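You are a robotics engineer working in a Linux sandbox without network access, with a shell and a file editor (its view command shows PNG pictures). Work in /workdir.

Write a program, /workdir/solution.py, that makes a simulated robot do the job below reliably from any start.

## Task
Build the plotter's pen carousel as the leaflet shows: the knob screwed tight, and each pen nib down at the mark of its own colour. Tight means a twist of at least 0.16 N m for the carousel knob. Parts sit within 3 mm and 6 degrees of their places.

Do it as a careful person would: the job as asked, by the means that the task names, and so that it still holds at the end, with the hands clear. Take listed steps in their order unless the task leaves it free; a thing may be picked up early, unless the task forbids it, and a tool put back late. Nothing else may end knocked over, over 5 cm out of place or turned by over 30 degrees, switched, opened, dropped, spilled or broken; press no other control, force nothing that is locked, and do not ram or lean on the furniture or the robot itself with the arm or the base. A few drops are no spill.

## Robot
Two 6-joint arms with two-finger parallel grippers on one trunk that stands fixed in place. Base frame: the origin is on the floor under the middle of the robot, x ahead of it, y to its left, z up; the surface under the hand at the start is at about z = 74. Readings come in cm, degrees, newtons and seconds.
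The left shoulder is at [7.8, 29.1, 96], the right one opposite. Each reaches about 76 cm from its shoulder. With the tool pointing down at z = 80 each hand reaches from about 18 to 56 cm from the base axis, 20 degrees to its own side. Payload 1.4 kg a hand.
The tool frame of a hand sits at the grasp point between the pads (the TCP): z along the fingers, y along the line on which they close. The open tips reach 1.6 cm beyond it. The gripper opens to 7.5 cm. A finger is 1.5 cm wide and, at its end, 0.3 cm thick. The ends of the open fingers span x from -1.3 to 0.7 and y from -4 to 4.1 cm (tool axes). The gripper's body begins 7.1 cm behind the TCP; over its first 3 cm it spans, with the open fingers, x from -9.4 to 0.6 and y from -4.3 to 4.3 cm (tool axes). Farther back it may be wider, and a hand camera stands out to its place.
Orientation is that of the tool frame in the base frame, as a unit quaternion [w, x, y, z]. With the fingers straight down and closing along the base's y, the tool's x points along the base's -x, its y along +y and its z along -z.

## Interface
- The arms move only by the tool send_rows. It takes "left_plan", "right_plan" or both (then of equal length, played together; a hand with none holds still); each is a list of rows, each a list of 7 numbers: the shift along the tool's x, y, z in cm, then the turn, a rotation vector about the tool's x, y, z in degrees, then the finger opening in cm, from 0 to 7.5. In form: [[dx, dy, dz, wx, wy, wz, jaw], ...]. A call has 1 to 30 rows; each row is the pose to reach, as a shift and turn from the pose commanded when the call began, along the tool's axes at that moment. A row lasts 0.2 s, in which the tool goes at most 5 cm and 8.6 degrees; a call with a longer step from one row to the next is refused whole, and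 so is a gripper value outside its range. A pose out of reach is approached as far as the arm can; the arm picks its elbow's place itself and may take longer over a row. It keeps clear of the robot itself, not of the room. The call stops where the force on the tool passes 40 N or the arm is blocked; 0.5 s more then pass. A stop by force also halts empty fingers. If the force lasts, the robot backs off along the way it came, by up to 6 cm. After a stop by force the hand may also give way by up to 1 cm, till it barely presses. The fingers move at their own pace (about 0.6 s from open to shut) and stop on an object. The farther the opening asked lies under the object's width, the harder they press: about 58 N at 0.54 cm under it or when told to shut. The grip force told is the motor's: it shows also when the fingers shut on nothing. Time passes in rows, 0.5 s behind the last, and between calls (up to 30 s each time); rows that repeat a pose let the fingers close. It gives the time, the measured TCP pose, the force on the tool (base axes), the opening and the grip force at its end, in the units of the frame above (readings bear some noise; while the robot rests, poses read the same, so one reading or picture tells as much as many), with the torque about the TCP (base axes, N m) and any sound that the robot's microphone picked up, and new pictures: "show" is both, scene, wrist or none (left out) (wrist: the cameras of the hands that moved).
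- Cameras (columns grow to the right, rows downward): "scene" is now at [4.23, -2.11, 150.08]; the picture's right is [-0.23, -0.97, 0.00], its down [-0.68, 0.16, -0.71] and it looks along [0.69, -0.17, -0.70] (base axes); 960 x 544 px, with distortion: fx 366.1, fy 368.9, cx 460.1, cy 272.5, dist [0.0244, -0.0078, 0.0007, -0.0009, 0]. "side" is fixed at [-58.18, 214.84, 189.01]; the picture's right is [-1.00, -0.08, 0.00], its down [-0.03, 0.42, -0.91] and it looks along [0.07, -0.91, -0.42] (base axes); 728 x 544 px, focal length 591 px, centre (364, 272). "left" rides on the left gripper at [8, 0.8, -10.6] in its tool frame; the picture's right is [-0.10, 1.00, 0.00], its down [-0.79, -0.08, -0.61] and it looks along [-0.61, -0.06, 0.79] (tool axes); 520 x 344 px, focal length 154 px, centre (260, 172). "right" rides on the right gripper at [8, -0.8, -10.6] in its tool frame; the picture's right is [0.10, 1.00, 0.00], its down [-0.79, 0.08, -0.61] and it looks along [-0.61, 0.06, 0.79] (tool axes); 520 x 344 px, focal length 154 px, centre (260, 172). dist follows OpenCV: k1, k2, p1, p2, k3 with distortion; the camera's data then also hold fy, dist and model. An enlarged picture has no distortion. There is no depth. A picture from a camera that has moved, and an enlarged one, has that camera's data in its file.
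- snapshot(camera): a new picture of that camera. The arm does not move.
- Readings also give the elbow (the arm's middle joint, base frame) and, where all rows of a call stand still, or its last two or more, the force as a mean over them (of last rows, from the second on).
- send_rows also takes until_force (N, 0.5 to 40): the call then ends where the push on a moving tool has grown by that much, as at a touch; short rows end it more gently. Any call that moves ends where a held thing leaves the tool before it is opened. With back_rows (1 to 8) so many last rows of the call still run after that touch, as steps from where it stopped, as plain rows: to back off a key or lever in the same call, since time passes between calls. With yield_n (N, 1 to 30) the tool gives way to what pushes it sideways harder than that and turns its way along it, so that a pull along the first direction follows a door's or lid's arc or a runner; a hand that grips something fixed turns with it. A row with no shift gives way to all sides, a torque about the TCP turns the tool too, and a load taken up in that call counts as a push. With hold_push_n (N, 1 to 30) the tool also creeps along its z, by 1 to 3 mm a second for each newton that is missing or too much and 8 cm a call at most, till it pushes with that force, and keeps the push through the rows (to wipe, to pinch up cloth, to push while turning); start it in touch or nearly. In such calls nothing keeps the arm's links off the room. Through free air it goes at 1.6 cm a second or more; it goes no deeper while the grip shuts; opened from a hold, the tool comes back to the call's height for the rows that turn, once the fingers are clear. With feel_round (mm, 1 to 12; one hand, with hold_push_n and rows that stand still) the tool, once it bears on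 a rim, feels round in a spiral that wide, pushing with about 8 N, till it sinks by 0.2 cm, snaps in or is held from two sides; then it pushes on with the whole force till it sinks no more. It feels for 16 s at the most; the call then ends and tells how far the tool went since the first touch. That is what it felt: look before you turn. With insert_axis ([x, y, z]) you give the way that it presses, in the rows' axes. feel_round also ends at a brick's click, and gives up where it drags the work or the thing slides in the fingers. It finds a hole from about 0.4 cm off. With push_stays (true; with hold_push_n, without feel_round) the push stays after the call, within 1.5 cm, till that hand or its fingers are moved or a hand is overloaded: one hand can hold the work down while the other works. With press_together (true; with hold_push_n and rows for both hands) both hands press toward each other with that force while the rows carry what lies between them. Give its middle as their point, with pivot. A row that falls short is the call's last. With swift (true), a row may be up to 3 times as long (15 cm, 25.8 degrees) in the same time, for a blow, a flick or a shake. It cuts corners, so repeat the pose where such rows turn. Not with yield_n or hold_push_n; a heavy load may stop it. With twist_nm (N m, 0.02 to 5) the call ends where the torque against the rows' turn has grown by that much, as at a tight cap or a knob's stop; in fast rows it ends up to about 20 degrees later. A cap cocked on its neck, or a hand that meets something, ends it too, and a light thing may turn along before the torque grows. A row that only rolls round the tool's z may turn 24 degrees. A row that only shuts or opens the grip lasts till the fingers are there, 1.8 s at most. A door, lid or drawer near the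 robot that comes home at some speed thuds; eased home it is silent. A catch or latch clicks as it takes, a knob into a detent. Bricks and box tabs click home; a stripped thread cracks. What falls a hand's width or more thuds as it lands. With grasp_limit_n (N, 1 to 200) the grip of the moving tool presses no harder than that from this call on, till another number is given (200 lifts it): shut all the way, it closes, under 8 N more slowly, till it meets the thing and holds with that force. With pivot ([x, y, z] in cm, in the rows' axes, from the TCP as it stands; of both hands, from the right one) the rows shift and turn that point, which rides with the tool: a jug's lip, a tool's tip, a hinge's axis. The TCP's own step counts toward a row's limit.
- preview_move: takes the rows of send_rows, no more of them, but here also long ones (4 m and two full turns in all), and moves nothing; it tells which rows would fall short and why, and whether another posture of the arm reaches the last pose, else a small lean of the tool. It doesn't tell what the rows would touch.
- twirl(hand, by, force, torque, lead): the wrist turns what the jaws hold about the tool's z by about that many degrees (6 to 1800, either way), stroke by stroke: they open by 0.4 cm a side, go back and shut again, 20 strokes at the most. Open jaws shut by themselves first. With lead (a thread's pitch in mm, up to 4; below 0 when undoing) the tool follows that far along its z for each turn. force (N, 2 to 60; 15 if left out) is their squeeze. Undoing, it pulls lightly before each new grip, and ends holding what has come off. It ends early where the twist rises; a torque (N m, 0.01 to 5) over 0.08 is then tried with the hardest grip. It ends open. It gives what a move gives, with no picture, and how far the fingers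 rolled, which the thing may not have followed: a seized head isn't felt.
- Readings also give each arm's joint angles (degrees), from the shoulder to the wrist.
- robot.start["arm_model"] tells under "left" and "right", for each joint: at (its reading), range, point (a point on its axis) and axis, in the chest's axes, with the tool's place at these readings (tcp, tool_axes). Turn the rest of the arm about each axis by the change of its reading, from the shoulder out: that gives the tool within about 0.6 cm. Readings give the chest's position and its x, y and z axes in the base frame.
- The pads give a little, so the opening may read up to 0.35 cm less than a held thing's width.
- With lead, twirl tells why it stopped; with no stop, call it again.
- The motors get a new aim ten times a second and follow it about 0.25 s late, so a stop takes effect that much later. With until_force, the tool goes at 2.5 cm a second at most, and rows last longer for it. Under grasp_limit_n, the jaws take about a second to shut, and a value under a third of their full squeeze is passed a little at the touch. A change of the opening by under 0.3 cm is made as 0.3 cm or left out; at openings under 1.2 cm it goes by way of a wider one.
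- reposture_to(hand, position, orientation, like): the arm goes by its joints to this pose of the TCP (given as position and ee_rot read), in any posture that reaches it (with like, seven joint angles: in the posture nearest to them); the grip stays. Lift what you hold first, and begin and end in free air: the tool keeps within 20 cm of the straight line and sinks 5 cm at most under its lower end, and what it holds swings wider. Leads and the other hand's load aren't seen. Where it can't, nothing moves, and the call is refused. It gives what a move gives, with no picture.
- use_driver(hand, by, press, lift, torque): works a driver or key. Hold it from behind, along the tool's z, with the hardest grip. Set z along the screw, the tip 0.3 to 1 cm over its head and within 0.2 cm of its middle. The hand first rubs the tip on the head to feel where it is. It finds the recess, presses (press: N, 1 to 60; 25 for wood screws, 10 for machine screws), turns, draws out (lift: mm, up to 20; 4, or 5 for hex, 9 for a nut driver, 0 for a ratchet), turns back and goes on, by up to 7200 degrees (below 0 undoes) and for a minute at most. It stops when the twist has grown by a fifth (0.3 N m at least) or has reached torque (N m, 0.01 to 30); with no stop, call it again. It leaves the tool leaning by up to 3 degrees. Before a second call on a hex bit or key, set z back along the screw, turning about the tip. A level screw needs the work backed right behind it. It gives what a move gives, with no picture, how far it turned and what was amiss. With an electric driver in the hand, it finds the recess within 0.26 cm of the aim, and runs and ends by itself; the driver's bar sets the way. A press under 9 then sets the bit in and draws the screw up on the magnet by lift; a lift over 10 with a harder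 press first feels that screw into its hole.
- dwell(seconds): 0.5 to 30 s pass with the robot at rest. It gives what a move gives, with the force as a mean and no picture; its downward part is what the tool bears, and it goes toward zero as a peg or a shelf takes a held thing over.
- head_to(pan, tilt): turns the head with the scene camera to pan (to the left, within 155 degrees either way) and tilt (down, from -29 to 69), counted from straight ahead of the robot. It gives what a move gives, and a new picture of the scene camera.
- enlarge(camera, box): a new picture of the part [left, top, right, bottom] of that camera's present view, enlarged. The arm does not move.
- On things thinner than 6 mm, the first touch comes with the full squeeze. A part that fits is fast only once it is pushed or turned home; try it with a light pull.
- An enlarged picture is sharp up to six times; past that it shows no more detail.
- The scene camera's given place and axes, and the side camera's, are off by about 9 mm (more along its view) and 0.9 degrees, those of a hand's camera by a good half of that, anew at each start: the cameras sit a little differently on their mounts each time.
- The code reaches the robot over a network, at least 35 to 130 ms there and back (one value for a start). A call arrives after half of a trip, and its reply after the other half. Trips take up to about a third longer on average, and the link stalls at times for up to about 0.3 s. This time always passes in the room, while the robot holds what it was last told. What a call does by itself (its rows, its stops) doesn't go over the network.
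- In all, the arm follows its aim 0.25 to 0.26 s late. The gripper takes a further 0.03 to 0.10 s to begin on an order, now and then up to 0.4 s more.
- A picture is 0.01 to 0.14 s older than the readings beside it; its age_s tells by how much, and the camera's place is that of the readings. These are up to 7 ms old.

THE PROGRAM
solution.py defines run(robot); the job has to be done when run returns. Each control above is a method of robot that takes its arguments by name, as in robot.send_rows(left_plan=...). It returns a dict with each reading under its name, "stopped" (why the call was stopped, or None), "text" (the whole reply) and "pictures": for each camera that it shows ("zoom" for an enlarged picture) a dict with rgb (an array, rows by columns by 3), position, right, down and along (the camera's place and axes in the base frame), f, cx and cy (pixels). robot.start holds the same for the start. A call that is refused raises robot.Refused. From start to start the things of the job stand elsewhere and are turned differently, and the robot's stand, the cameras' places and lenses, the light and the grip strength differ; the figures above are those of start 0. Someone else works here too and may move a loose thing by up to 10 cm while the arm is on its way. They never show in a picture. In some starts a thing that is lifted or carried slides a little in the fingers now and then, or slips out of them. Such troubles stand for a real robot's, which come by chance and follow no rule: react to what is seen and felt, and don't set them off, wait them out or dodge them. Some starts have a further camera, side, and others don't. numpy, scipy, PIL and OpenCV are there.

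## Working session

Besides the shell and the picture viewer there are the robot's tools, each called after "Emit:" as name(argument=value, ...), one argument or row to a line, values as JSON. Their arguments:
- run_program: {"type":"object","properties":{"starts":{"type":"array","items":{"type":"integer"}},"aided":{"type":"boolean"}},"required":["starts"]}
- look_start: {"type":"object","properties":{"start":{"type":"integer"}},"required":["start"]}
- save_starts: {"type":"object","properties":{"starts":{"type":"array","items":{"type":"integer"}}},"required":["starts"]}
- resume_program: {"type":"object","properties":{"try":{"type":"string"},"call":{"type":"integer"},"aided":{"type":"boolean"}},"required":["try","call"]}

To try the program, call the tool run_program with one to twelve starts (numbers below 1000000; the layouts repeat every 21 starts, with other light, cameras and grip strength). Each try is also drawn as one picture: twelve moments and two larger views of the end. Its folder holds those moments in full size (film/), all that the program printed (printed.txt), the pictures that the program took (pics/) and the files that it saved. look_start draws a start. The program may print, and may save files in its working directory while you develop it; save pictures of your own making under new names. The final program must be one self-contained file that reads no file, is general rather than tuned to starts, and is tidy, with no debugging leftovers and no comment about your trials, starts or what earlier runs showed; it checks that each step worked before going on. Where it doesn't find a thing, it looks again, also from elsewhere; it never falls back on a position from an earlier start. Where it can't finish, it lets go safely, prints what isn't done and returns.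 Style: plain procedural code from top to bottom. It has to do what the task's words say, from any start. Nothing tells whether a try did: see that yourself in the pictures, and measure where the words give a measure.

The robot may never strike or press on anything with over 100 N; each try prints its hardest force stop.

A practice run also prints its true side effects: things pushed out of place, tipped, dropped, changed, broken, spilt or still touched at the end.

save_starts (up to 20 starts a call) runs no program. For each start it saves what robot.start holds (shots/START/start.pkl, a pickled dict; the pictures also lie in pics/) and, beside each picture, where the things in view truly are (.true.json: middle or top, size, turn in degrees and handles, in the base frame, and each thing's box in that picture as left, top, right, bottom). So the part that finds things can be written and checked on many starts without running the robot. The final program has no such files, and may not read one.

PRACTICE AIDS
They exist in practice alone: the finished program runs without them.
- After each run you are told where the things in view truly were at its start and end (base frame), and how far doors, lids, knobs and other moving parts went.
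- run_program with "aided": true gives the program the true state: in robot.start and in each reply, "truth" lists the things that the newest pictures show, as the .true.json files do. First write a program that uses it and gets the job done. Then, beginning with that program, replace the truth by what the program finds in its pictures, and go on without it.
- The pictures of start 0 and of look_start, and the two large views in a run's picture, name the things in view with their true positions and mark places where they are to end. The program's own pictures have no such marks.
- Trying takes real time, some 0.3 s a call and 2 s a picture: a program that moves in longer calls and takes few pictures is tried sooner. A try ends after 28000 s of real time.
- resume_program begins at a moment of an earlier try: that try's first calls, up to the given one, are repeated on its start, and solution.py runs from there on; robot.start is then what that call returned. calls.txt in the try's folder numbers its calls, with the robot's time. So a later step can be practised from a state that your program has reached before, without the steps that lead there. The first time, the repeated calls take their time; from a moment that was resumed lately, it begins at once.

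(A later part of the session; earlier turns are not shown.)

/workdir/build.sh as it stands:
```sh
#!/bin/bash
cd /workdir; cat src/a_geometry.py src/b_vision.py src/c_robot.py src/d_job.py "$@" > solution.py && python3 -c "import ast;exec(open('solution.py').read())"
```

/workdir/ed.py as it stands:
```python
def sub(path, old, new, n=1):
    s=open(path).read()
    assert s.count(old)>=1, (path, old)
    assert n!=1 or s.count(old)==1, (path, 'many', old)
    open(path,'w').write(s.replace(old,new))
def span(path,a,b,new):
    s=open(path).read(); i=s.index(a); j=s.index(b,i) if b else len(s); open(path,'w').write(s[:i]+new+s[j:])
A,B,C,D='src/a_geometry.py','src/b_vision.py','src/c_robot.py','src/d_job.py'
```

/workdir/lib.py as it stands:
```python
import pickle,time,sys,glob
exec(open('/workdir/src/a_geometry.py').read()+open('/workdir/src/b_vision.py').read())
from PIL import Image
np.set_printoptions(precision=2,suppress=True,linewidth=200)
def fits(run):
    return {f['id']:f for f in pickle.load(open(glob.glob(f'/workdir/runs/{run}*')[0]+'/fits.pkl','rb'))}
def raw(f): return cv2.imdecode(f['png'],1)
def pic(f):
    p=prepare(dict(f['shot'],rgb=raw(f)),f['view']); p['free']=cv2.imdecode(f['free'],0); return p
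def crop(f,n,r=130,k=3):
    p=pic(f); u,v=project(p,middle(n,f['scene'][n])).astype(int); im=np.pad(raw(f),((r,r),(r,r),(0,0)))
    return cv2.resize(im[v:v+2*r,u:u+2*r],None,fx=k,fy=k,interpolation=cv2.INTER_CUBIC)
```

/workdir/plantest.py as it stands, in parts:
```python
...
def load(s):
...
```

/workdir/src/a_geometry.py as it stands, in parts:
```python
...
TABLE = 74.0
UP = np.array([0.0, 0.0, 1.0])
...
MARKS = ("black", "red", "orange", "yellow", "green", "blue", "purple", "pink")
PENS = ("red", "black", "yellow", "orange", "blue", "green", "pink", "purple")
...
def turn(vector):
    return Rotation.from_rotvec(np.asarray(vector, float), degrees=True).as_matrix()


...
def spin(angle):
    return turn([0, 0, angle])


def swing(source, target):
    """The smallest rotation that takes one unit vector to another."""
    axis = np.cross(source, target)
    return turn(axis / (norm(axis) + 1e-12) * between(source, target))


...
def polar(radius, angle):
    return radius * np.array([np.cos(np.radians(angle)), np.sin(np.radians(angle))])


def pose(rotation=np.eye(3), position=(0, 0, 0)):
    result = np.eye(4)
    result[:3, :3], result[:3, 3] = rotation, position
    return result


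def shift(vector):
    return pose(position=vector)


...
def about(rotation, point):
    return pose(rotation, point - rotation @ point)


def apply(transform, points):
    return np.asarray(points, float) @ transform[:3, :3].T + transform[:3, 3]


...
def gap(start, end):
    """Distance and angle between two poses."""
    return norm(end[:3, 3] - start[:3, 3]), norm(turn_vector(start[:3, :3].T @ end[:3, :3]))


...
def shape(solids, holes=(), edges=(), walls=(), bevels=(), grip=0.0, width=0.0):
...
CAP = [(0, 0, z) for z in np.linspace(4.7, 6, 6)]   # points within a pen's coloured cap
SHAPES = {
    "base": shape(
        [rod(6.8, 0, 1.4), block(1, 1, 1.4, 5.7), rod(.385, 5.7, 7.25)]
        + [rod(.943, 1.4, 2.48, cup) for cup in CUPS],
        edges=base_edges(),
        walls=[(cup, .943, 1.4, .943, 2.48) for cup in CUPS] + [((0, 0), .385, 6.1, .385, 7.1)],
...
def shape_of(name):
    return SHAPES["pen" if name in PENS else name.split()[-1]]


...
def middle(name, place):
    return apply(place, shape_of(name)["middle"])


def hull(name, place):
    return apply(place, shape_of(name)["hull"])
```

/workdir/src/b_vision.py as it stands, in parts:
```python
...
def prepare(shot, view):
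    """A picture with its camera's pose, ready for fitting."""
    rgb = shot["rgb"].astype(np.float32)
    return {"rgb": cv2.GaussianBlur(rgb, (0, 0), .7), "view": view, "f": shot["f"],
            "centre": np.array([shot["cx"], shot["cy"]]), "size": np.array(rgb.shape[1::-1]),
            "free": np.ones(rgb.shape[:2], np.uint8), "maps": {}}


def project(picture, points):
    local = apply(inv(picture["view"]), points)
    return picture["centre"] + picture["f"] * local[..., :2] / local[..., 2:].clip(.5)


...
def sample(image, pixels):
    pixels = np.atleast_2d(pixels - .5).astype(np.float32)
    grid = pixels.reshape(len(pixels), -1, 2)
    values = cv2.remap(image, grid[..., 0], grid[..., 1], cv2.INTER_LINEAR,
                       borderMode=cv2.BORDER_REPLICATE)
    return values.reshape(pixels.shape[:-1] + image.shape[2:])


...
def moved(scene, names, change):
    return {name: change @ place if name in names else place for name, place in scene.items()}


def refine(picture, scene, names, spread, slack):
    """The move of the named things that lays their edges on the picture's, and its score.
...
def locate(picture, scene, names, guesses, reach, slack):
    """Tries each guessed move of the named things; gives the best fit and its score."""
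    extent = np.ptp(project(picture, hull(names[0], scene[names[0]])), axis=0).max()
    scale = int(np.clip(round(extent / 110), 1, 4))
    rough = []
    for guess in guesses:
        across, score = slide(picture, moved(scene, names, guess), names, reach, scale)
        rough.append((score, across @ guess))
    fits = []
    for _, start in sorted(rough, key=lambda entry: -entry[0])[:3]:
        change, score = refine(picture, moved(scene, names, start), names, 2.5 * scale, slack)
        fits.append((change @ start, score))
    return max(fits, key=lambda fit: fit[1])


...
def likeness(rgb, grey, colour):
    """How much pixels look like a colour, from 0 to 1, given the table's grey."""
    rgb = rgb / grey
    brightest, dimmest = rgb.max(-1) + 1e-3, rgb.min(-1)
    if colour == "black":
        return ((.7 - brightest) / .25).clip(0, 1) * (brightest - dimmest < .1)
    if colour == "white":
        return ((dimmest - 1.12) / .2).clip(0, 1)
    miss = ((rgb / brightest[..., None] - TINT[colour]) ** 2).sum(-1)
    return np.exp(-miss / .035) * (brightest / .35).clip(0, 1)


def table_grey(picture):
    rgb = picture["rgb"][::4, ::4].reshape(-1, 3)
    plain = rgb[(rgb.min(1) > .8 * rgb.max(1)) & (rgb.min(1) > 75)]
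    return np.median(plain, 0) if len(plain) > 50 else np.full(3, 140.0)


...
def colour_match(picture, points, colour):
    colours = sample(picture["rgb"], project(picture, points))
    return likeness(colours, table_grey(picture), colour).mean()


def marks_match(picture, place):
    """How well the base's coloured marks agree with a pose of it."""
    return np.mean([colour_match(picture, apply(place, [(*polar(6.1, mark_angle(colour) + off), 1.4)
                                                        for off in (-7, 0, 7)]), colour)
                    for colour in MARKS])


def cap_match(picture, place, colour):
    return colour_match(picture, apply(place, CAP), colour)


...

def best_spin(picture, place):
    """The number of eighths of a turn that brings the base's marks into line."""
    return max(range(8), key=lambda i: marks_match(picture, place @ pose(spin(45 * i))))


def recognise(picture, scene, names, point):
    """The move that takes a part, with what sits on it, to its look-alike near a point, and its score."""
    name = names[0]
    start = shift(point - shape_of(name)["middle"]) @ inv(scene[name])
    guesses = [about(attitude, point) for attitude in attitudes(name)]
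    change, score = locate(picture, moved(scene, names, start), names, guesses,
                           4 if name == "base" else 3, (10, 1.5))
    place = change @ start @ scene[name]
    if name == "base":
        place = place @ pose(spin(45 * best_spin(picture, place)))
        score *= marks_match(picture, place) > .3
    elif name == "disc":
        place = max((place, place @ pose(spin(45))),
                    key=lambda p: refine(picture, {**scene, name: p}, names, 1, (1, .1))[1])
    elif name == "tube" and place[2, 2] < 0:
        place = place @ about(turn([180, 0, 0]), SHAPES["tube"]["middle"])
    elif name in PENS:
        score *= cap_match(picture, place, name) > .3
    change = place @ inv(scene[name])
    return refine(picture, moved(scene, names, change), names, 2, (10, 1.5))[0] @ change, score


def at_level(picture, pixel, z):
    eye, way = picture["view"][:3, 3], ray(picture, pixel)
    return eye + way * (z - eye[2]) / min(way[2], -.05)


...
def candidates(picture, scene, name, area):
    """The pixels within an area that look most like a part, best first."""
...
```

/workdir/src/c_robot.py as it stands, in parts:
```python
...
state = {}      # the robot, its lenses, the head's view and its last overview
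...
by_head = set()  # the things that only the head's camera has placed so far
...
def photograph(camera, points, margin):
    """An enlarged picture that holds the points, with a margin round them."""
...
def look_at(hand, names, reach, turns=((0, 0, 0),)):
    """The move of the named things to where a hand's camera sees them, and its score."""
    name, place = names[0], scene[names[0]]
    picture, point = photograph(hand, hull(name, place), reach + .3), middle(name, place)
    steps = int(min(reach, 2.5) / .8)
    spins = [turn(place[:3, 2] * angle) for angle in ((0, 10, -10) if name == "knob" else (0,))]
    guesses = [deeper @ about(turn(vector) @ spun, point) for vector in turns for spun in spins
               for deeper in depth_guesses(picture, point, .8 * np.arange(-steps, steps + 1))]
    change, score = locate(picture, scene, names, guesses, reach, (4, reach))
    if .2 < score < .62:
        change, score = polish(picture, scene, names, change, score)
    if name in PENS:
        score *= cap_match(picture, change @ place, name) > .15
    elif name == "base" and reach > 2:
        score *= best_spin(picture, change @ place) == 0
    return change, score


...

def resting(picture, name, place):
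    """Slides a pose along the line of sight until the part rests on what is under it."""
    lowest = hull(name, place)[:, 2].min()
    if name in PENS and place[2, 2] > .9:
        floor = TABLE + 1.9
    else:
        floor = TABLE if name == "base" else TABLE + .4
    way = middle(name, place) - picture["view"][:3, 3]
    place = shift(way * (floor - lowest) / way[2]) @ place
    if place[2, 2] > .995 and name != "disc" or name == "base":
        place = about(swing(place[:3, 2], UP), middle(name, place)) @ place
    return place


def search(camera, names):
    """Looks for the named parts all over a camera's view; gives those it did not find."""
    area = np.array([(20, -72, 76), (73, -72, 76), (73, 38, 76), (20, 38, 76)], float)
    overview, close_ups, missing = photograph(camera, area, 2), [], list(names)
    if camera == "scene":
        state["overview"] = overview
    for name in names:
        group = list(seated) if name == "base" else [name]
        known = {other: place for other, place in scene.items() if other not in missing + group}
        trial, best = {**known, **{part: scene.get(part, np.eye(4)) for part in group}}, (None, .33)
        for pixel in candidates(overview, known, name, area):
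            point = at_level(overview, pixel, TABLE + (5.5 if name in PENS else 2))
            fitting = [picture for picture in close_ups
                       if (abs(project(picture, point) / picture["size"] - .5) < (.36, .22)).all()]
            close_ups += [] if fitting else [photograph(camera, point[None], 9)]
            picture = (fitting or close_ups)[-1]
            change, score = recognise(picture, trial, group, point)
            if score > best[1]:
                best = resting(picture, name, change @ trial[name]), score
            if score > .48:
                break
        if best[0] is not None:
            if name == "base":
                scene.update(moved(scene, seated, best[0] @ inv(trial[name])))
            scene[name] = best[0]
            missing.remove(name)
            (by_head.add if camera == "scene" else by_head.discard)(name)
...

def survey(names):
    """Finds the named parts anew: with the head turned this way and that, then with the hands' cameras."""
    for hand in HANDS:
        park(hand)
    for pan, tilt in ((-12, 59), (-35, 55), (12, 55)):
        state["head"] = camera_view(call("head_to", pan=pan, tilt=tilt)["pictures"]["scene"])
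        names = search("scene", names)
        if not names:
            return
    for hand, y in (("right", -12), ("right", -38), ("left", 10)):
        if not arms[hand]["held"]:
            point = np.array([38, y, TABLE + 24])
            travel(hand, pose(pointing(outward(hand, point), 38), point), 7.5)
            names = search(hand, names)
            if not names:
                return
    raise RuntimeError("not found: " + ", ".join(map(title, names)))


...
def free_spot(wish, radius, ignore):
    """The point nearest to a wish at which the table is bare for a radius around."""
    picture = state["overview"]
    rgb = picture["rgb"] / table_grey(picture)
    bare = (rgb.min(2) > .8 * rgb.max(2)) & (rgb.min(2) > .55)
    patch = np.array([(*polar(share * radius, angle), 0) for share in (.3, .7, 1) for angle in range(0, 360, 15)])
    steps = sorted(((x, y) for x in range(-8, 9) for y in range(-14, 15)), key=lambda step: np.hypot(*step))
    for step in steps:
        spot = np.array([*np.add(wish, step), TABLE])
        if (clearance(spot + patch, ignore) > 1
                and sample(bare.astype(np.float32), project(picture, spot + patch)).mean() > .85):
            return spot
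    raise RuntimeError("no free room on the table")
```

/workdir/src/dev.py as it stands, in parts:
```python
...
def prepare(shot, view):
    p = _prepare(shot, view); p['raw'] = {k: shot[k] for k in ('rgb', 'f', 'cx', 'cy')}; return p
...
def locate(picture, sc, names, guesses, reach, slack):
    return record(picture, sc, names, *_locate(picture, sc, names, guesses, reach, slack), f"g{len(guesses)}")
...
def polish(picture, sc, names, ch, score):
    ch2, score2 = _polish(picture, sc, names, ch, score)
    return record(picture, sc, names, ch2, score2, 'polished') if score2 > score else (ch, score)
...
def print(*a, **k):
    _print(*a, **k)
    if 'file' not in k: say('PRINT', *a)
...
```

```bash
cd /workdir && for r in runs/012*; do echo -n "$r: "; sed -n '1,/^view_carousel/p' $r/log.txt | grep -E '^  L' | awk '{printf "%s:%s ", substr($2,1,3), substr($3,2)}'; echo; done; W=200 ./lg 012_start1 '^PRINT orange' 50 'L[0-9]|search|survey|PRINT|plan_grasp|->|stage'
```

```text
runs/012_start1: bas:.75 dis:.73 red:.53 bla:.53 yel:.54 ora:.49 blu:.56 gre:.55 pin:.49 pur:.55 kno:.70 tub:.47 tub:.25 tub:.21 tub:.27 tub:.14 tub:.06 tub:.06 tub:.17 tub:.13 tub:.09 tub:.07 tub:.29 tub:.10 tub:.14 
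runs/012_start10: bas:.82 dis:.64 red:.55 bla:.53 yel:.52 ora:.53 blu:.57 gre:.51 pin:.52 pur:.52 kno:.60 tub:.64 
runs/012_start11: bas:.82 dis:.75 red:.54 bla:.55 yel:.52 ora:.51 blu:.55 gre:.54 pin:.29 pin:.30 pin:.53 pur:.53 kno:.72 tub:.22 tub:.22 tub:.27 tub:.15 tub:.31 tub:.18 tub:.61 
runs/012_start12: bas:.82 dis:.66 red:.55 bla:.56 yel:.56 ora:.53 blu:.57 gre:.58 pin:.29 pin:.52 pur:.58 kno:.64 tub:.49 
runs/012_start13: bas:.81 dis:.76 red:.56 bla:.56 yel:.54 ora:.52 blu:.57 gre:.57 pin:.51 pur:.55 kno:.70 tub:.16 tub:.18 tub:.26 tub:.24 tub:.20 tub:.51 
runs/012_start16: bas:.81 dis:.71 red:.53 bla:.54 yel:.49 ora:.54 blu:.56 gre:.54 pin:.28 pin:.21 pin:.12 pin:.07 pin:.19 pin:.06 pur:.54 kno:.69 tub:.17 tub:.26 tub:.15 tub:.40 tub:.27 tub:.33 tub:.26 tub:.08 tub:.05 tub:.15 tub:.16 tub:.19 tub:.07 tub:.25 pin:.28 pin:.52 
runs/012_start2: bas:.79 dis:.67 red:.54 bla:.53 yel:.55 ora:.52 blu:.56 gre:.55 pin:.28 pin:.27 pin:.50 pur:.58 kno:.67 tub:.27 tub:.66 
runs/012_start5: bas:.77 dis:.60 red:.54 bla:.21 bla:.23 bla:.15 bla:.25 bla:.33 bla:.48 yel:.49 ora:.53 blu:.56 gre:.53 pin:.28 pin:.32 pin:.53 pur:.51 kno:.65 tub:.68 
runs/012_start6: bas:.81 dis:.70 red:.56 bla:.56 yel:.55 ora:.52 blu:.56 gre:.55 pin:.51 pur:.59 kno:.63 tub:.27 tub:.67 
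runs/012_start7: bas:.84 dis:.69 red:.56 bla:.16 bla:.55 yel:.54 ora:.53 blu:.57 gre:.55 pin:.30 pin:.29 pin:.54 pur:.53 kno:.67 tub:.20 tub:.51 
runs/012_start8: bas:.81 dis:.75 red:.54 bla:.56 yel:.54 ora:.51 ora:.34 ora:.24 ora:.12 ora:.27 ora:.25 blu:.53 gre:.54 pin:.26 pin:.30 pin:.50 pur:.59 kno:.63 tub:.69 ora:.51 ora:.32 ora:.56 ora:.30 ora:.55 ora:.15 ora:.49 
runs/012_start9: bas:.79 dis:.67 red:.53 bla:.18 bla:.54 yel:.49 ora:.52 blu:.55 gre:.54 pin:.26 pin:.47 pin:.22 pin:.07 pin:.08 pin:.25 pur:.54 kno:.18 kno:.15 kno:.65 tub:.19 tub:.23 tub:.17 tub:.13 tub:.13 tub:.12 tub:.19 tub:.10 tub:.15 tub:.63 
PRINT orange pen: the right hand did not get there: stopped in row 9 (right hand): the held thing left the tool; the commanded pose is now the measured one; looking again
survey
search scene
 L198 base 0.48 g6 at [36.25 -6.91 76.04] moved [-1.79 -2.02 0.04] [-0.3 -1. 41.3] tilt 1.1 y-49.0 t0
 L199 base 0.62 g7 at [35.78 -6.25 77.47] moved [0.28 0.53 -0.22] [0.2 -0.1 3.3] tilt 0.2 y-49.0 t0
 -> offset [1.11 -0.02 -0.07] twist [-0.46 -1.17 0.15]
 L200 base 0.53 g7 at [34.17 -4.8 77.65] moved [-1.32 1.98 0.03] [-0. -0.5 1.1] tilt 0.5 y-49.0 t0
 -> offset [2.2 -0.45 -0.44] twist [1.11 1.73 -4.94]
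 L201 orange 0.26 g5 at [39.03 -9.79 77.96] moved [-0.55 -1.36 -0.81] [0.8 -0. 0.] tilt 0.8 y33.0 t94
survey
search scene
 L202 orange 0.29 g31 at [41.56 -15.8 78.71] moved [0.64 -2.11 -0.79] [-94.3 -2.3 2.3] tilt 94.3 y33.0 t94
 L203 orange 0.17 g31 at [50.96 21.99 80.96] moved [1.39 -3.54 1.46] [43.6 -77.8 -1.1] tilt 89.2 y33.0 t94
 L204 orange 0.16 g31 at [47.4 16.3 78.69] moved [-1.5 -0.53 -0.81] [1.3 -1.1 -0.] tilt 1.7 y33.0 t94
 L205 orange 0.57 g31 at [37.12 -10.92 78.35] moved [-1.83 -2.23 -1.15] [-0.6 -2.7 0.] tilt 2.8 y33.0 t94
 L206 orange 0.17 g31 at [51.77 -39.62 80.09] moved [1.51 2.3 0.59] [-63. -66.9 -2.] tilt 91.9 y33.0 t94
 L207 orange 0.21 g31 at [48. -32.59 78.25] moved [-1.45 0.86 -1.25] [1.1 0.3 0.] tilt 1.1 y33.0 t94
search scene
 L208 orange 0.34 g31 at [41.24 -16.15 79.43] moved [0.35 -1.47 -0.07] [91.2 17.9 -1.4] tilt 92.9 y33.0 t94
 L209 orange 0.17 g31 at [49.8 20.67 81.25] moved [0.3 -3.91 1.75] [-59.5 70.9 -3.2] tilt 92.5 y33.0 t94
 L210 orange 0.15 g31 at [49.23 12.07 81.24] moved [0.31 -3.89 1.74] [-44.2 77.6 -0.6] tilt 89.3 y33.0 t94
 L211 orange 0.63 g31 at [37.05 -11.77 78.63] moved [-0.63 0.48 -0.87] [-0.7 -2.5 0.] tilt 2.6 y33.0 t94
 L212 orange 0.66 g31 at [37.02 -11.76 78.7] moved [-1.95 -2.18 -0.8] [-0.8 -2.6 0.] tilt 2.7 y33.0 t94
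 L213 orange 0.66 g31 at [36.92 -11.74 78.9] moved [2.11 1.64 -0.6] [-0.8 -2.7 -0.] tilt 2.8 y33.0 t94
search scene
 L214 orange 0.34 g31 at [40.79 -13.95 79.89] moved [0.09 -1.19 0.39] [92.3 18.4 -1.3] tilt 94.1 y33.0 t94
 L215 orange 0.20 g31 at [47.61 17.2 78.25] moved [-1.18 -0.53 -1.25] [-1.4 -0.2 -0.] tilt 1.4 y33.0 t94
 L216 orange 0.14 g31 at [52.24 26.18 81.36] moved [2.65 -0.1 1.86] [9.3 85.3 -0.3] tilt 85.8 y33.0 t94
 L217 orange 0.59 g31 at [37.1 -10.16 78.02] moved [-1.64 -2.39 -1.48] [-0.6 -2.4 -0.] tilt 2.5 y33.0 t94
 L218 orange 0.18 g31 at [50.63 -29.68 80.77] moved [1.6 2.75 1.27] [-48.8 -79.1 -2.7] tilt 92.9 y33.0 t94
 L219 orange 0.29 g31 at [50.79 -38.11 80.86] moved [0.88 2.88 1.36] [-59.6 -66. -0.1] tilt 88.9 y33.0 t94
search right
 L220 orange 0.30 g31 at [41.64 -16.84 78.84] moved [1.22 -2.33 -0.66] [-90.2 -18.8 -0.4] tilt 92.2 y33.0 t94
 L221 orange 0.33 g31 at [41.83 -16.38 78.49] moved [0.7 -0.83 -1.01] [86.8 17.6 -0.9] tilt 88.5 y33.0 t94
 L222 orange 0.27 g31 at [41.24 -16.9 79.34] moved [0.75 -1.22 -0.16] [-89.7 -18.9 -0.1] tilt 91.7 y33.0 t94
 L223 orange 0.66 g31 at [37.04 -11.32 79.36] moved [-1.39 0.57 -0.14] [0.3 -1.3 -0.] tilt 1.3 y33.0 t94
 L224 orange 0.66 g31 at [36.98 -11.36 79.49] moved [0.04 2.05 -0.01] [0.4 -1.7 -0.] tilt 1.7 y33.0 t94
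 L225 orange 0.49 g31 at [38.76 -10.39 76.97] moved [-0.76 -0.18 -2.53] [0.3 -1.9 0.] tilt 2.0 y33.0 t94
search right
 L226 orange 0.21 g31 at [38.27 -21.9 80.4] moved [-0.28 -1.99 0.9] [-84.8 -21.8 3.7] tilt 87.6 y33.0 t94
 L227 orange 0.19 g31 at [37.82 -20.89 80.61] moved [-0.36 -2.18 1.11] [86.1 17.7 -0.5] tilt 87.9 y33.0 t94
 L228 orange 0.17 g31 at [38.08 -21.32 80.44] moved [-0.6 -2.82 0.94] [85.6 17.1 -1.] tilt 87.3 y33.0 t94
 L229 orange 0.30 g31 at [51.83 -41.86 79.54] moved [0.21 1.13 0.04] [90.1 21. 1.8] tilt 92.5 y33.0 t94
 L230 orange 0.18 g31 at [38.82 -21.4 79.68] moved [-0.21 -1.91 0.18] [-88.7 -20.2 1.3] tilt 90.9 y33.0 t94
 L231 orange 0.11 g31 at [49.94 -34.65 79.85] moved [0.27 -0.19 0.35] [87.8 17.3 -1.3] tilt 89.5 y33.0 t94
search left
 L232 orange 0.49 g31 at [41. -6.28 77.33] moved [0.16 2.47 -2.17] [2.7 3.2 -0.] tilt 4.2 y33.0 t94
 L233 orange 0.22 g31 at [46.37 25.17 81.16] moved [-1.12 -1.66 1.66] [-89.2 -0.7 0.7] tilt 89.2 y33.0 t94
 L234 orange 0.21 g31 at [48.98 19.39 80.37] moved [1.5 1.01 0.87] [93. 2.7 2.7] tilt 93.0 y33.0 t94
 L235 orange 0.16 g31 at [39.86 -11.69 77.46] moved [0.48 1.6 -2.04] [75. 56.6 1.7] tilt 94.0 y33.0 t94
```

```bash
cd /workdir && W=170 ./lg 012_start8 '^survey' 45 'L[0-9]+ (ora|red|yel)|search'; ls runs/012_start8 | head -5; cat mm.py
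```

```text
search scene
 L3 red 0.54 g31 at [46.43 -48.91 80.08] moved [-1.85 2.03 0.58] [-0.3 1. 0.] tilt 1.0 y-104.0 t0
 L5 yellow 0.54 g31 at [45.78 14.38 79.53] moved [-1.24 -0.59 0.03] [-0.5 0.7 0.] tilt 0.9 y-91.0 t0
 L6 orange 0.51 g31 at [44.3 -57.43 80.27] moved [-1.27 2.04 0.77] [0. 1.3 -0.] tilt 1.3 y-104.0 t0
 L7 orange 0.34 g31 at [73.01 -17.29 80.35] moved [3.41 0.49 0.85] [-10.7 -87.8 -1.5] tilt 88.4 y-104.0 t0
 L8 orange 0.24 g31 at [49.57 -21.35 80.16] moved [-0.74 3.06 0.66] [82.6 -33.2 3.2] tilt 89.0 y-104.0 t0
 L9 orange 0.12 g31 at [21.85 35.77 77.83] moved [-2.81 -0.21 -1.67] [-89.9 0.3 -0.3] tilt 89.9 y-104.0 t0
 L10 orange 0.27 g31 at [70.18 -34.57 79.51] moved [1.32 2.49 0.01] [2. 1.7 0.] tilt 2.6 y-104.0 t0
 L11 orange 0.25 g31 at [47.2 -49.74 78.93] moved [-0.79 0.92 -0.57] [61.1 63.8 -2.7] tilt 88.3 y-104.0 t0
search scene
 L20 orange 0.51 g31 at [44.1 -56.71 79.53] moved [-1.14 1.64 0.03] [0.5 1.7 0.] tilt 1.7 y-104.0 t0
 L21 orange 0.32 g31 at [72.73 -16.49 79.97] moved [3.13 0.71 0.47] [-9.3 -88.1 -0.] tilt 88.6 y-104.0 t0
 L22 orange 0.56 g31 at [45.34 15.14 79.68] moved [-0.96 -0.7 0.18] [-0.3 0.6 0.] tilt 0.7 y-104.0 t0
 L23 orange 0.30 g31 at [50.57 -19.99 78.59] moved [0.87 3.1 -0.91] [-1.6 -3.8 0.] tilt 4.1 y-104.0 t0
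 L24 orange 0.55 g31 at [46.13 -48.06 79.56] moved [-1.51 1.62 0.06] [0. 1.3 -0.] tilt 1.3 y-104.0 t0
 L25 orange 0.15 g31 at [36.21 35.11 78.96] moved [0.69 1.73 -0.54] [-59. -66.8 0.8] tilt 89.1 y-104.0 t0
search scene
 L26 orange 0.49 g31 at [44.59 -58.03 80.88] moved [-1.52 2.35 1.38] [-0.8 0.6 0.] tilt 1.0 y-104.0 t0
 L101 red 0.63 g5 at [46.99 -49.24 79.1] moved [-0.03 0.3 -0.07] [0.6 0.5 0.] tilt 0.7 y-104.0 t0
 L102 red 0.63 g1 at [47.03 -49.35 79.17] moved [0.02 0.19 0.06] [-0.2 -0.3 -0.] tilt 0.4 y-104.0 t0
 L103 red 0.61 g3 at [47.03 -49.5 83.69] moved [0.06 -0.05 -0.01] [-0.1 1. 0.] tilt 1.3 y-102.0 t1
 L105 red 0.61 g3 at [34.89 -10.17 87.25] moved [-0.07 -0.05 0.07] [0.1 -0.2 0.] tilt 0.7 y-48.0 t1
 L107 red 0.59 g1 at [35.22 -10.12 82.55] moved [0.03 0.02 -0.03] [-0.1 0.2 0.] tilt 0.4 y-47.0 t1
 L108 red 0.60 polished at [35.23 -10.11 82.55] moved [0.03 0.02 -0.04] [-0.2 0.3 -0.1] tilt 0.6 y-47.0 t1
 L110 red 0.58 g1 at [35.33 -10.2 82.38] moved [-0. -0. 0.01] [0. -0.1 -0.] tilt 0.3 y-48.0 t1
 L112 red 0.55 g1 at [35.36 -10.25 82.49] moved [-0.01 -0.01 0.01] [0.1 -0.1 -0.] tilt 0.3 y-48.0 t1
 L113 red 0.60 polished at [35.36 -10.25 82.49] moved [-0.01 -0.01 0.01] [0.1 -0.1 -6.8] tilt 0.3 y-48.0 t1
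 L115 red 0.60 g1 at [35.44 -10.37 81.27] moved [-0.01 -0.01 0.02] [0.1 0. -0.] tilt 0.3 y-41.0 t1
 L117 red 0.60 g1 at [35.5 -10.28 79.38] moved [-0.01 -0.01 0.01] [-0.2 0.2 0.] tilt 0.2 y-41.0 t1
 L119 red 0.62 g1 at [35.48 -10.23 78.6] moved [0.06 0.05 -0.11] [-1.1 1.1 -0.] tilt 2.8 y-41.0 t1
 L121 red 0.66 g1 at [35.42 -10.25 78.66] moved [-0.06 -0.02 0.06] [0.6 0.1 -0.] tilt 2.4 y-40.0 t0
 L142 yellow 0.62 g5 at [45.95 14.22 78.66] moved [-0.06 -0.24 -0.51] [1.3 0.3 -0.] tilt 1.3 y-91.0 t0
 L143 yellow 0.60 g1 at [45.97 14.21 78.78] moved [-0.04 -0.25 0.11] [-0. -0.1 -0.] tilt 1.3 y-91.0 t0
 L144 yellow 0.57 g3 at [46.12 14.11 83.11] moved [0.1 -0.01 -0.12] [1.1 1.1 0.] tilt 2.8 y-92.0 t0
 L145 yellow 0.60 polished at [46.12 14.11 83.12] moved [0.09 -0.01 -0.11] [1.1 1. 3.5] tilt 2.7 y-92.0 t0
 L147 yellow 0.57 g3 at [37.55 -4.75 87.12] moved [-0.01 0. 0.01] [-0.3 -0.1 0.] tilt 0.9 y-130.0 t2
 L149 yellow 0.60 g1 at [37.95 -4.44 82.3] moved [-0.01 0.01 0.] [0.1 0.2 0.] tilt 0.7 y-130.0 t1
 L151 yellow 0.60 g1 at [38.15 -4.53 82.45] moved [0. -0.01 -0.01] [0.1 0.2 0.] tilt 0.2 y-130.0 t1
 L153 yellow 0.61 g1 at [37.99 -4.45 82.37] moved [-0. 0. 0.] [-0.1 -0. 0.] tilt 0.1 y-130.0 t1
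 L155 yellow 0.60 g1 at [38.07 -4.55 82.5] moved [-0. 0. 0.] [-0. -0. 0.] tilt 0.1 y-130.0 t1
 L157 yellow 0.63 g1 at [38.06 -4.55 81.3] moved [0. -0. -0.] [-0. -0. -0.] tilt 0.2 y-130.0 t1
 L159 yellow 0.65 g1 at [37.97 -4.44 79.42] moved [-0. 0.01 0.03] [-0.7 -0.5 -0.] tilt 0.6 y-130.0 t1
 L161 yellow 0.60 g1 at [38.03 -4.55 78.66] moved [-0. -0. -0.01] [0.2 0.2 0.] tilt 0.6 y-130.0 t1
 L162 yellow 0.63 polished at [38.03 -4.54 78.66] moved [-0. 0. -0.] [0.1 0.1 3.4] tilt 0.7 y-130.0 t1
 L164 yellow 0.66 g1 at [37.99 -4.5 78.8] moved [-0.04 0.05 0.14] [-1.1 0.3 -0.] tilt 1.2 y-130.0 t0
L001_base.jpg
L002_disc.jpg
L003_red.jpg
L004_black.jpg
L005_yellow.jpg
import sys, numpy as np
from PIL import Image, ImageDraw
# usage: mm.py out cols width files...
out,cols,w=sys.argv[1],int(sys.argv[2]),int(sys.argv[3]); fs=sys.argv[4:]
ims=[]
for f in fs:
    i=Image.open(f).convert('RGB'); i=i.resize((w,int(i.height*w/i.width)),Image.LANCZOS)
    ImageDraw.Draw(i).text((3,3),f.split('/')[-1],fill=(255,255,0)); ims.append(i)
h=max(i.height for i in ims); rows=(len(ims)+cols-1)//cols
m=Image.new('RGB',(w*cols,h*rows))
for k,i in enumerate(ims): m.paste(i,((k%cols)*w,(k//cols)*h))
m.save(out)
```

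```bash
cd /workdir && r=runs/012_start8; python3 mm.py pics/a.png 3 520 $r/L006_orange.jpg $r/L020_orange.jpg $r/L026_orange.jpg $r/L024_orange.jpg $r/L022_orange.jpg $r/L007_orange.jpg; ls $r/pics | head -30
```

```text
000_left.json
000_left.png
000_right.json
000_right.png
000_scene.json
000_scene.png
000_side.json
000_side.png
004_scene.json
004_scene.png
005_zoom.json
005_zoom.png
006_zoom.json
006_zoom.png
007_zoom.json
007_zoom.png
008_zoom.json
008_zoom.png
009_zoom.json
009_zoom.png
010_zoom.json
010_zoom.png
011_zoom.json
011_zoom.png
013_zoom.json
013_zoom.png
014_zoom.json
014_zoom.png
015_scene.json
015_scene.png
```

View /workdir/pics/a.png

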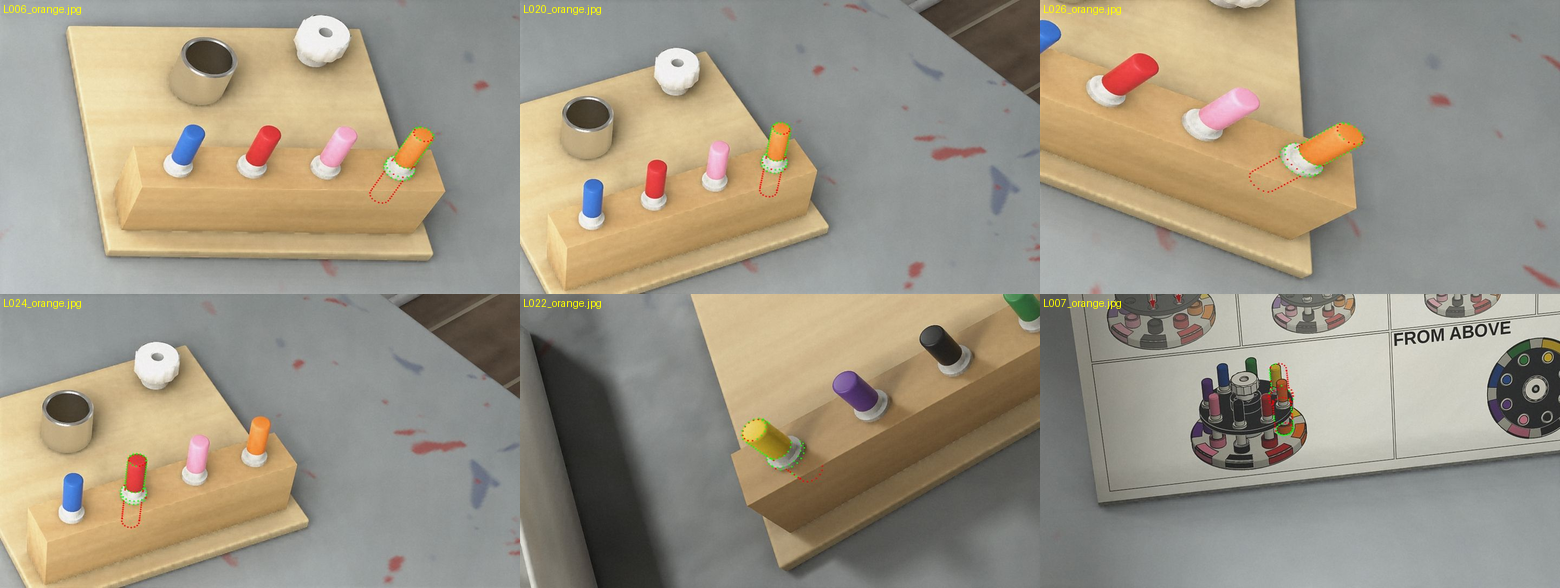

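```bash
cd /workdir && cat > caps.py <<'E'
from lib import *
import json,re
rows=[]
for d in sorted(glob.glob('runs/012*'))+sorted(glob.glob('runs/007*')):
    try: L=open(d+'/log.txt').read().split('view_carousel')[0].split('search scene')[1]
    except Exception: continue
    P={}
    for m in re.finditer(r'L\d+ (\w+) ([\d.]+) g\d+ at \[([^\]]*)\].*tilt ([\d.]+) true \[([^\]]*)\]',L):
        p=np.array(m[3].split(),float); t=np.array(m[5].split(','),float)
        if m[1] in PENS and float(m[2])>.44 and float(m[4])<8 and norm(p-t)<4: P.setdefault(m[1],p)
    fs=sorted(glob.glob(d+'/pics/*.json')); fs=fs[[i for i,f in enumerate(fs) if 'scene' in f][1]+2:]
    for f in fs:
        if 'zoom' not in f: break
        j=json.load(open(f)); j['rgb']=np.array(Image.open(f[:-4]+'png').convert('RGB'))
        if j['rgb'].shape[1]<600: break
        pc=prepare(j,pose(np.stack([j['right'],j['down'],j['along']],1),j['position']))
        for n,p in list(P.items()):
            px=project(pc,p+np.array(CAP)-[0,0,3.275])
            if ((px>30)&(px<pc['size']-30)).all():
                rows.append(('head',d[5:],n,np.median(sample(pc['rgb'],px),0),table_grey(pc)))
for d in sorted(glob.glob('runs/012*')):
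    for f in fits(d[5:]+'/../'+d[5:]).values() if 0 else pickle.load(open(d+'/fits.pkl','rb')):
        n=f['names'][0]
        if n in PENS and f['score']>.5:
            f2=dict(f); pc=pic(f); px=project(pc,apply(f['scene'][n],CAP))
            rows.append(('hand',d[5:],n,np.median(sample(pc['rgb'],px),0),table_grey(pc)))
pickle.dump(rows,open('caps.pkl','wb')); print(len(rows))
E
python3 caps.py; python3 - <<'E'
from lib import *
rows=pickle.load(open('caps.pkl','rb'))
for cam in('head','hand'):
  for n in PENS:
    R=[r for r in rows if r[0]==cam and r[2]==n]; c=np.array([r[3]/r[4] for r in R]); b=c.max(1); q=c/b[:,None]
    lk=np.array([likeness(r[3],r[4],n) for r in R]); am=np.mean([max(MARKS,key=lambda k:likeness(r[3],r[4],k))==n for r in R])
    print(cam,n,len(R),'ratio',np.percentile(q,2,0),np.median(q,0),np.percentile(q,98,0),'bright',np.percentile(b,[2,50,98]),'like',np.percentile(lk,[0,5,50]),f'argmax {am:.2f}')
print([ (r[1],r[3].round(),r[4].round()) for r in rows if r[2]=='orange' and r[0]=='head' and likeness(r[3],r[4],'orange')<.5][:8])
E
```

```text
986
head red 22 ratio [1.   0.25 0.25] [1.   0.26 0.26] [1.   0.28 0.29] bright [1.27 1.47 1.64] like [0.96 0.99 1.  ] argmax 1.00
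head black 22 ratio [1.   0.91 0.87] [1.   0.95 0.93] [1.   0.97 0.98] bright [0.21 0.27 0.35] like [1. 1. 1.] argmax 1.00
head yellow 25 ratio [1.   0.79 0.19] [1.   0.81 0.2 ] [1.   0.86 0.22] bright [1.05 1.38 1.82] like [0.86 0.88 0.93] argmax 1.00
head orange 24 ratio [1.   0.49 0.17] [1.   0.53 0.18] [1.   0.64 0.33] bright [1.55 1.69 1.84] like [0.3  0.41 0.99] argmax 1.00
head blue 21 ratio [0.3  0.54 1.  ] [0.31 0.55 1.  ] [0.34 0.58 1.  ] bright [1.15 1.34 1.5 ] like [0.95 0.95 0.99] argmax 1.00
head green 22 ratio [0.46 1.   0.53] [0.49 1.   0.55] [0.5  1.   0.57] bright [0.61 0.83 1.  ] like [0.97 0.97 0.99] argmax 1.00
head pink 22 ratio [1.   0.61 0.73] [1.   0.63 0.75] [1.   0.77 0.88] bright [1.58 1.73 1.85] like [0.38 0.41 0.98] argmax 1.00
head purple 23 ratio [0.71 0.47 1.  ] [0.75 0.5  1.  ] [0.79 0.51 1.  ] bright [0.58 0.83 1.12] like [0.86 0.93 0.98] argmax 1.00
hand red 108 ratio [1.   0.24 0.25] [1.   0.26 0.28] [1.   0.32 0.32] bright [0.71 0.98 1.37] like [0.   0.9  0.99] argmax 0.99
hand black 105 ratio [0.91 0.91 0.84] [1.   0.98 0.99] [1. 1. 1.] bright [0.13 0.23 0.34] like [1. 1. 1.] argmax 1.00
hand yellow 110 ratio [0.81 0.54 0.16] [1.   0.82 0.19] [1.   0.85 0.87] bright [0.79 1.35 1.74] like [0.   0.74 0.92] argmax 0.97
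hand orange 99 ratio [1.   0.44 0.16] [1.   0.52 0.23] [1.   0.58 0.28] bright [0.7  1.19 1.84] like [0.11 0.71 0.9 ] argmax 0.98
hand blue 95 ratio [0.27 0.51 1.  ] [0.32 0.55 1.  ] [0.42 0.61 1.  ] bright [0.58 0.92 1.4 ] like [0.5  0.73 0.97] argmax 1.00
hand green 100 ratio [0.43 1.   0.52] [0.46 1.   0.55] [0.55 1.   0.59] bright [0.43 0.68 1.02] like [0.54 0.88 0.95] argmax 1.00
hand pink 89 ratio [1.   0.58 0.69] [1.   0.6  0.73] [1.   0.67 0.8 ] bright [0.9  1.36 2.01] like [0.69 0.83 0.95] argmax 1.00
hand purple 99 ratio [0.68 0.45 1.  ] [0.73 0.47 1.  ] [0.83 0.52 1.  ] bright [0.6  0.88 1.15] like [0.62 0.88 0.98] argmax 1.00
[('012_start8', array([241., 158.,  79.], dtype=float32), array([150., 154., 152.], dtype=float32)), ('012_start8', array([242., 160.,  82.], dtype=float32), array([140., 144., 143.], dtype=float32))]
```

```bash
cd /workdir && python3 - <<'E'
from PIL import Image
ims=[Image.open(f'shots/{s}/pics/000_scene.png').crop((200,120,760,470)) for s in (13,9,17,8)]
ims+=[Image.open(f'shots/{s}/pics/000_side.png').crop((60,130,480,392)).resize((560,350)) for s in (13,9)]
m=Image.new('RGB',(1680,700))
for k,i in enumerate(ims): m.paste(i,(k%3*560,k//3*350))
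m.save('pics/a.png')
E
```

```text
(no output)
```

View /workdir/pics/a.png

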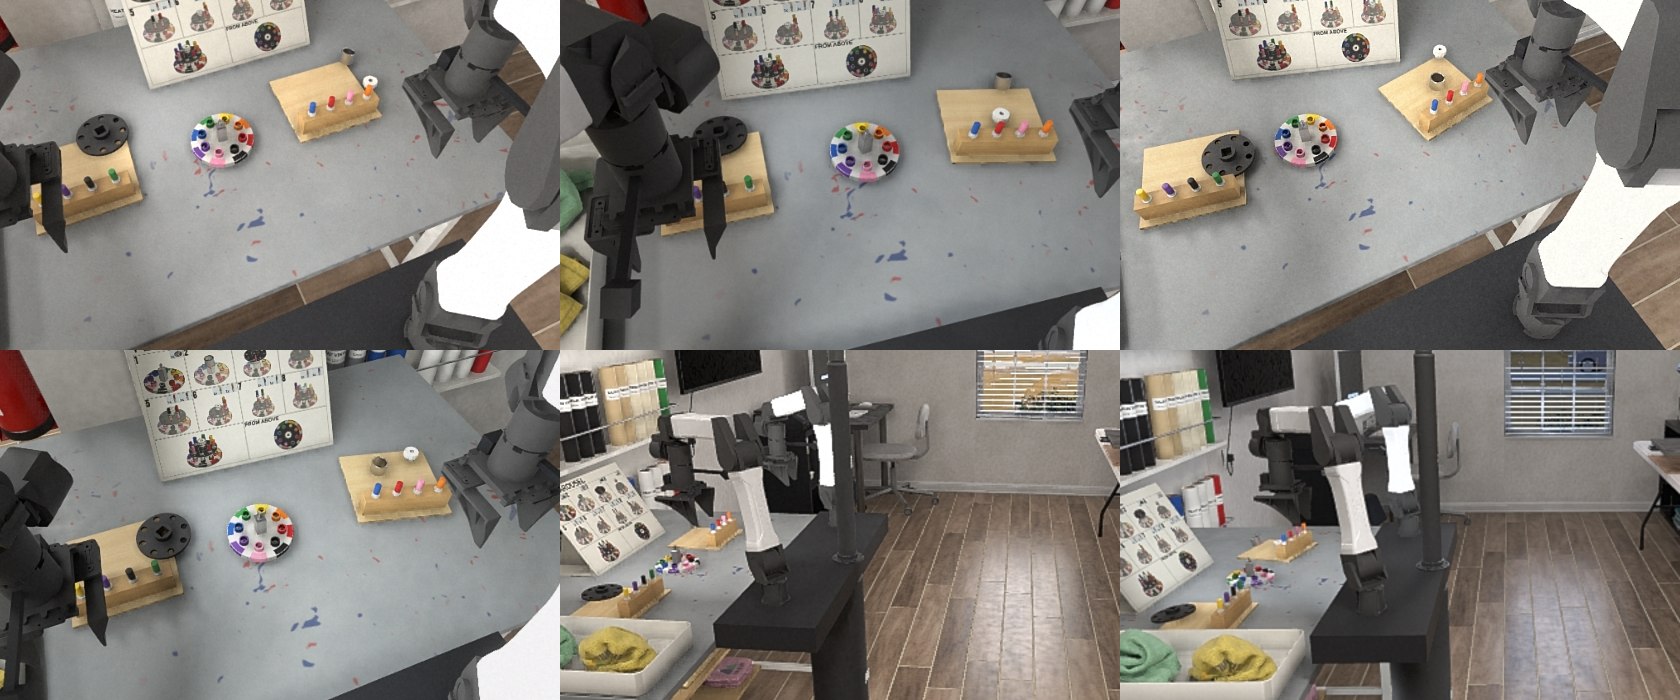

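```bash
cd /workdir && python3 - <<'E'
from ed import *
sub(B,'''    return {"rgb": cv2.GaussianBlur(rgb, (0, 0), .7), "view": view, "f": shot["f"],
''','''    return {"rgb": cv2.GaussianBlur(rgb, (0, 0), .7), "grey": table_grey(rgb), "view": view, "f": shot["f"],
''')
sub(B,'''def table_grey(picture):
    rgb = picture["rgb"][::4, ::4].reshape(-1, 3)''','''def table_grey(rgb):
    rgb = rgb[::4, ::4].reshape(-1, 3)''')
sub(B,"table_grey(picture)",'picture["grey"]',0)
sub(C,"table_grey(picture)",'picture["grey"]',0)
sub(B,'''    if colour == "white":
        return ((dimmest - 1.12) / .2).clip(0, 1)
''','')
span(B,"def cap_match","def best_spin",'''def cap_shows(picture, place, colour):
    """Whether a pen's cap has that colour rather than another."""
    matches = {other: colour_match(picture, apply(place, CAP), other) for other in PENS}
    return matches[colour] >= max(.12, *matches.values())


def attitudes(name):
    """The ways in which a part may be standing, and those in which it may be leaning or lying."""
    tilts = {"base": ((10, 6),), "disc": ((8, 6), (22, 10)), "tube": ((20, 8), (55, 12), (90, 20)),
             "knob": ((20, 6), (65, 16), (90, 16), (160, 6), (180, 1))}.get(name, ((25, 10), (60, 20), (92, 30)))
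    spins = [spin(angle) for angle in (np.arange(0, 45, 7.5) if name in ("base", "disc") else [0])]
    leans = [turn([*polar(tilt, 360 * i / count), 0]) for tilt, count in tilts for i in range(count)]
    return spins, [lean @ spun for lean in leans for spun in spins[::2]]


''')
span(B,"def recognise","def at_level",'''def rested(picture, name, place, floor):
    """Slides a pose along the line of sight until the part rests on a floor."""
    way = middle(name, place) - picture["view"][:3, 3]
    return shift(way * (floor - hull(name, place)[:, 2].min()) / way[2]) @ place


def recognise(picture, scene, names, point, rotations):
    """The pose of a part, with what sits on it, whose look-alike shows near a point, and its score."""
    name = names[0]
    anchor = np.array(CAP[2] if name in PENS else shape_of(name)["middle"])
    places = [rested(picture, name, pose(rotation, point - rotation @ anchor), TABLE + floor)
              for rotation in rotations for floor in ((1.5, 5) if name in PENS else (.5,))]
    scene = moved(scene, names, places[0] @ inv(scene[name]))
    change, score = locate(picture, scene, names, [place @ inv(places[0]) for place in places],
                           4 if name == "base" else 2, (10, 2))
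    if .25 < score < .55:
        change, score = polish(picture, scene, names, change, score)
    place = change @ places[0]
    if name == "base":
        place = place @ pose(spin(45 * best_spin(picture, place)))
        score *= marks_match(picture, place) > .3
    elif name == "disc":
        place = max((place, place @ pose(spin(45))),
                    key=lambda p: refine(picture, {**scene, name: p}, names, 1, (1, .1))[1])
    elif name == "tube" and place[2, 2] < 0:
        place = place @ about(turn([180, 0, 0]), SHAPES["tube"]["middle"])
    elif name in PENS:
        score *= cap_shows(picture, place, name)
    return refine(picture, moved(scene, names, place @ inv(places[0])), names, 2, (10, 1.5))[0] @ place, score


''')
sub(B,"key=lambda entry: -entry[0])[:3]:","key=lambda entry: -entry[0])[:3 + len(rough) // 30]:")
sub(C,"score *= cap_match(picture, change @ place, name) > .15","score *= cap_shows(picture, change @ place, name)")
span(C,"def resting","def survey",'''def resting(picture, name, place):
    """A part's pose, set on the table or in a rack where it has been seen about that low."""
    upright = place[2, 2] > .995
    floor = TABLE + (0 if name == "base" else 1.9 if name in PENS and place[2, 2] > .9 else .4)
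    lowered = rested(picture, name, place, floor)
    if name == "base" or gap(place, lowered)[0] < 3:
        place = lowered
    if name == "base" or upright and name != "disc":
        place = about(swing(place[:3, 2], UP), middle(name, place)) @ place
    return place


def close_up(camera, point, pictures):
    """A picture with a point well within it: one of those at hand, or else a new one."""
    for picture in pictures:
        if (abs(project(picture, point) / picture["size"] - .5) < (.36, .22)).all():
            return picture
    pictures.append(photograph(camera, point[None], 9))
    return pictures[-1]


def search(camera, names):
    """Looks for the named parts all over a camera's view; gives those it did not find."""
    area = np.array([(20, -72, 76), (73, -72, 76), (73, 38, 76), (20, 38, 76)], float)
    overview, pictures, missing = photograph(camera, area, 2), [], list(names)
    if camera == "scene":
        state["overview"] = overview
    for name in names:
        group = list(seated) if name == "base" else [name]
        known = {other: place for other, place in scene.items() if other not in missing + group}
        trial, best = {**known, **{part: scene.get(part, np.eye(4)) for part in group}}, (None, .4)
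        points = [at_level(overview, pixel, TABLE + (4 if name in PENS else 2))
                  for pixel in candidates(overview, known, name, area)]
        for rotations, point in product(attitudes(name), points):
            picture = close_up(camera, point, pictures)
            place, score = recognise(picture, trial, group, point, rotations)
            if score > best[1]:
                best = resting(picture, name, place), score
            if score > .48:
                break
        if best[0] is not None:
            scene.update(moved({part: trial[part] for part in group}, group, best[0] @ inv(trial[name])))
            missing.remove(name)
            (by_head.add if camera == "scene" else by_head.discard)(name)
    return missing


''')
E
./build.sh src/dev.py && cat t_head.py | head -50
```

```text
import pickle,time,sys
exec(open('src/a_geometry.py').read()+open('src/b_vision.py').read())
from PIL import Image
np.set_printoptions(precision=2,suppress=True,linewidth=200)
def view(c): return pose(Rotation.from_matrix(np.stack([c['right'],c['down'],c['along']],1)).as_matrix(),c['position'])
AREA=np.array([(24,-70,76),(72,-70,76),(72,38,76),(24,38,76)],float)
TN={'base':'carousel base','disc':'guide disc','tube':'spacer tube','knob':'carousel knob'}
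for s in (1,3,7,11,13,16):
    LOG,PP=pickle.load(open(f'runs/007_start{s}/log.pkl','rb'))
    T={t['name']:t for l in LOG for t in l[1].get('truth',[]) or []}
    over=prepare(PP['over'],view(PP['over'])); close=[prepare(c,view(c)) for k,c in PP.items() if k[:2]=='h_']
    scene={}; print('start',s)
    for name in ('base','disc')+PENS+('knob','tube'):
        t=T[TN.get(name,name+' carousel pen')]; t0=time.time(); out=[]
        for px in candidates(over,scene,name,AREA):
            p=at_level(over,px,81.2 if name in PENS else 76)
            if name in PENS: p=p-[0,0,2]
            c=min(close,key=lambda c:np.abs(project(c,p)/c['size']-.5).max())
            if np.abs(project(c,p)/c['size']-.5).max()>.45: out.append('out'); continue
            pl,sc=recognise(c,scene,name,p); out.append(round(float(sc),2))
            if sc>.38: scene[name]=pl; break
        if name in scene and (name not in PENS or s==1 or out[0]=='out' or out[0]<.5): print('  ',name,out,middle(name,pl)-t['centre'],'tilt',round(between(pl[:3,2],UP)),t['tilt'],'yaw',round((bearing(pl[:3,0])-t['yaw']+180)%360-180),round(time.time()-t0,1))
        elif name not in scene: print('  ',name,out,'MISSING')
```

```bash
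cd /workdir && python3 - <<'E'
from ed import *
span(B,"def attitudes","def best_spin",'''def attitudes(name):
    """The ways in which a part may be standing, leaning or lying."""
    tilts = {"base": (), "disc": ((8, 6), (22, 10)), "tube": ((20, 8), (55, 12), (90, 20)),
             "knob": ((20, 6), (65, 16), (90, 16), (160, 6), (180, 1))}.get(name, ((25, 10), (60, 20), (92, 30)))
    leans = [np.eye(3)] + [turn([*polar(tilt, 360 * i / count), 0]) for tilt, count in tilts for i in range(count)]
    spins = np.arange(0, 45, 7.5) if name in ("base", "disc") else [0]
    return [lean @ spin(angle) for lean in leans for angle in spins]


''')
span(C,'''        points = [at_level(overview''','''            if score > best[1]''','''        rotations = [np.eye(3)] if name in PENS and "left rack" not in scene else attitudes(name)
        for pixel in candidates(overview, known, name, area):
            point = at_level(overview, pixel, TABLE + (4 if name in PENS else 2))
            picture = close_up(camera, point, pictures)
            place, score = recognise(picture, trial, group, point, rotations)
''')
sub(C,"            if score > .48:\n","            if score > .47:\n")
sub(B,"for floor in ((1.5, 5) if name in PENS else (.5,))]","for floor in ((1.5, 5) if name in PENS else (.5,))]")
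E
./build.sh src/dev.py
```

```text
(no output)
```

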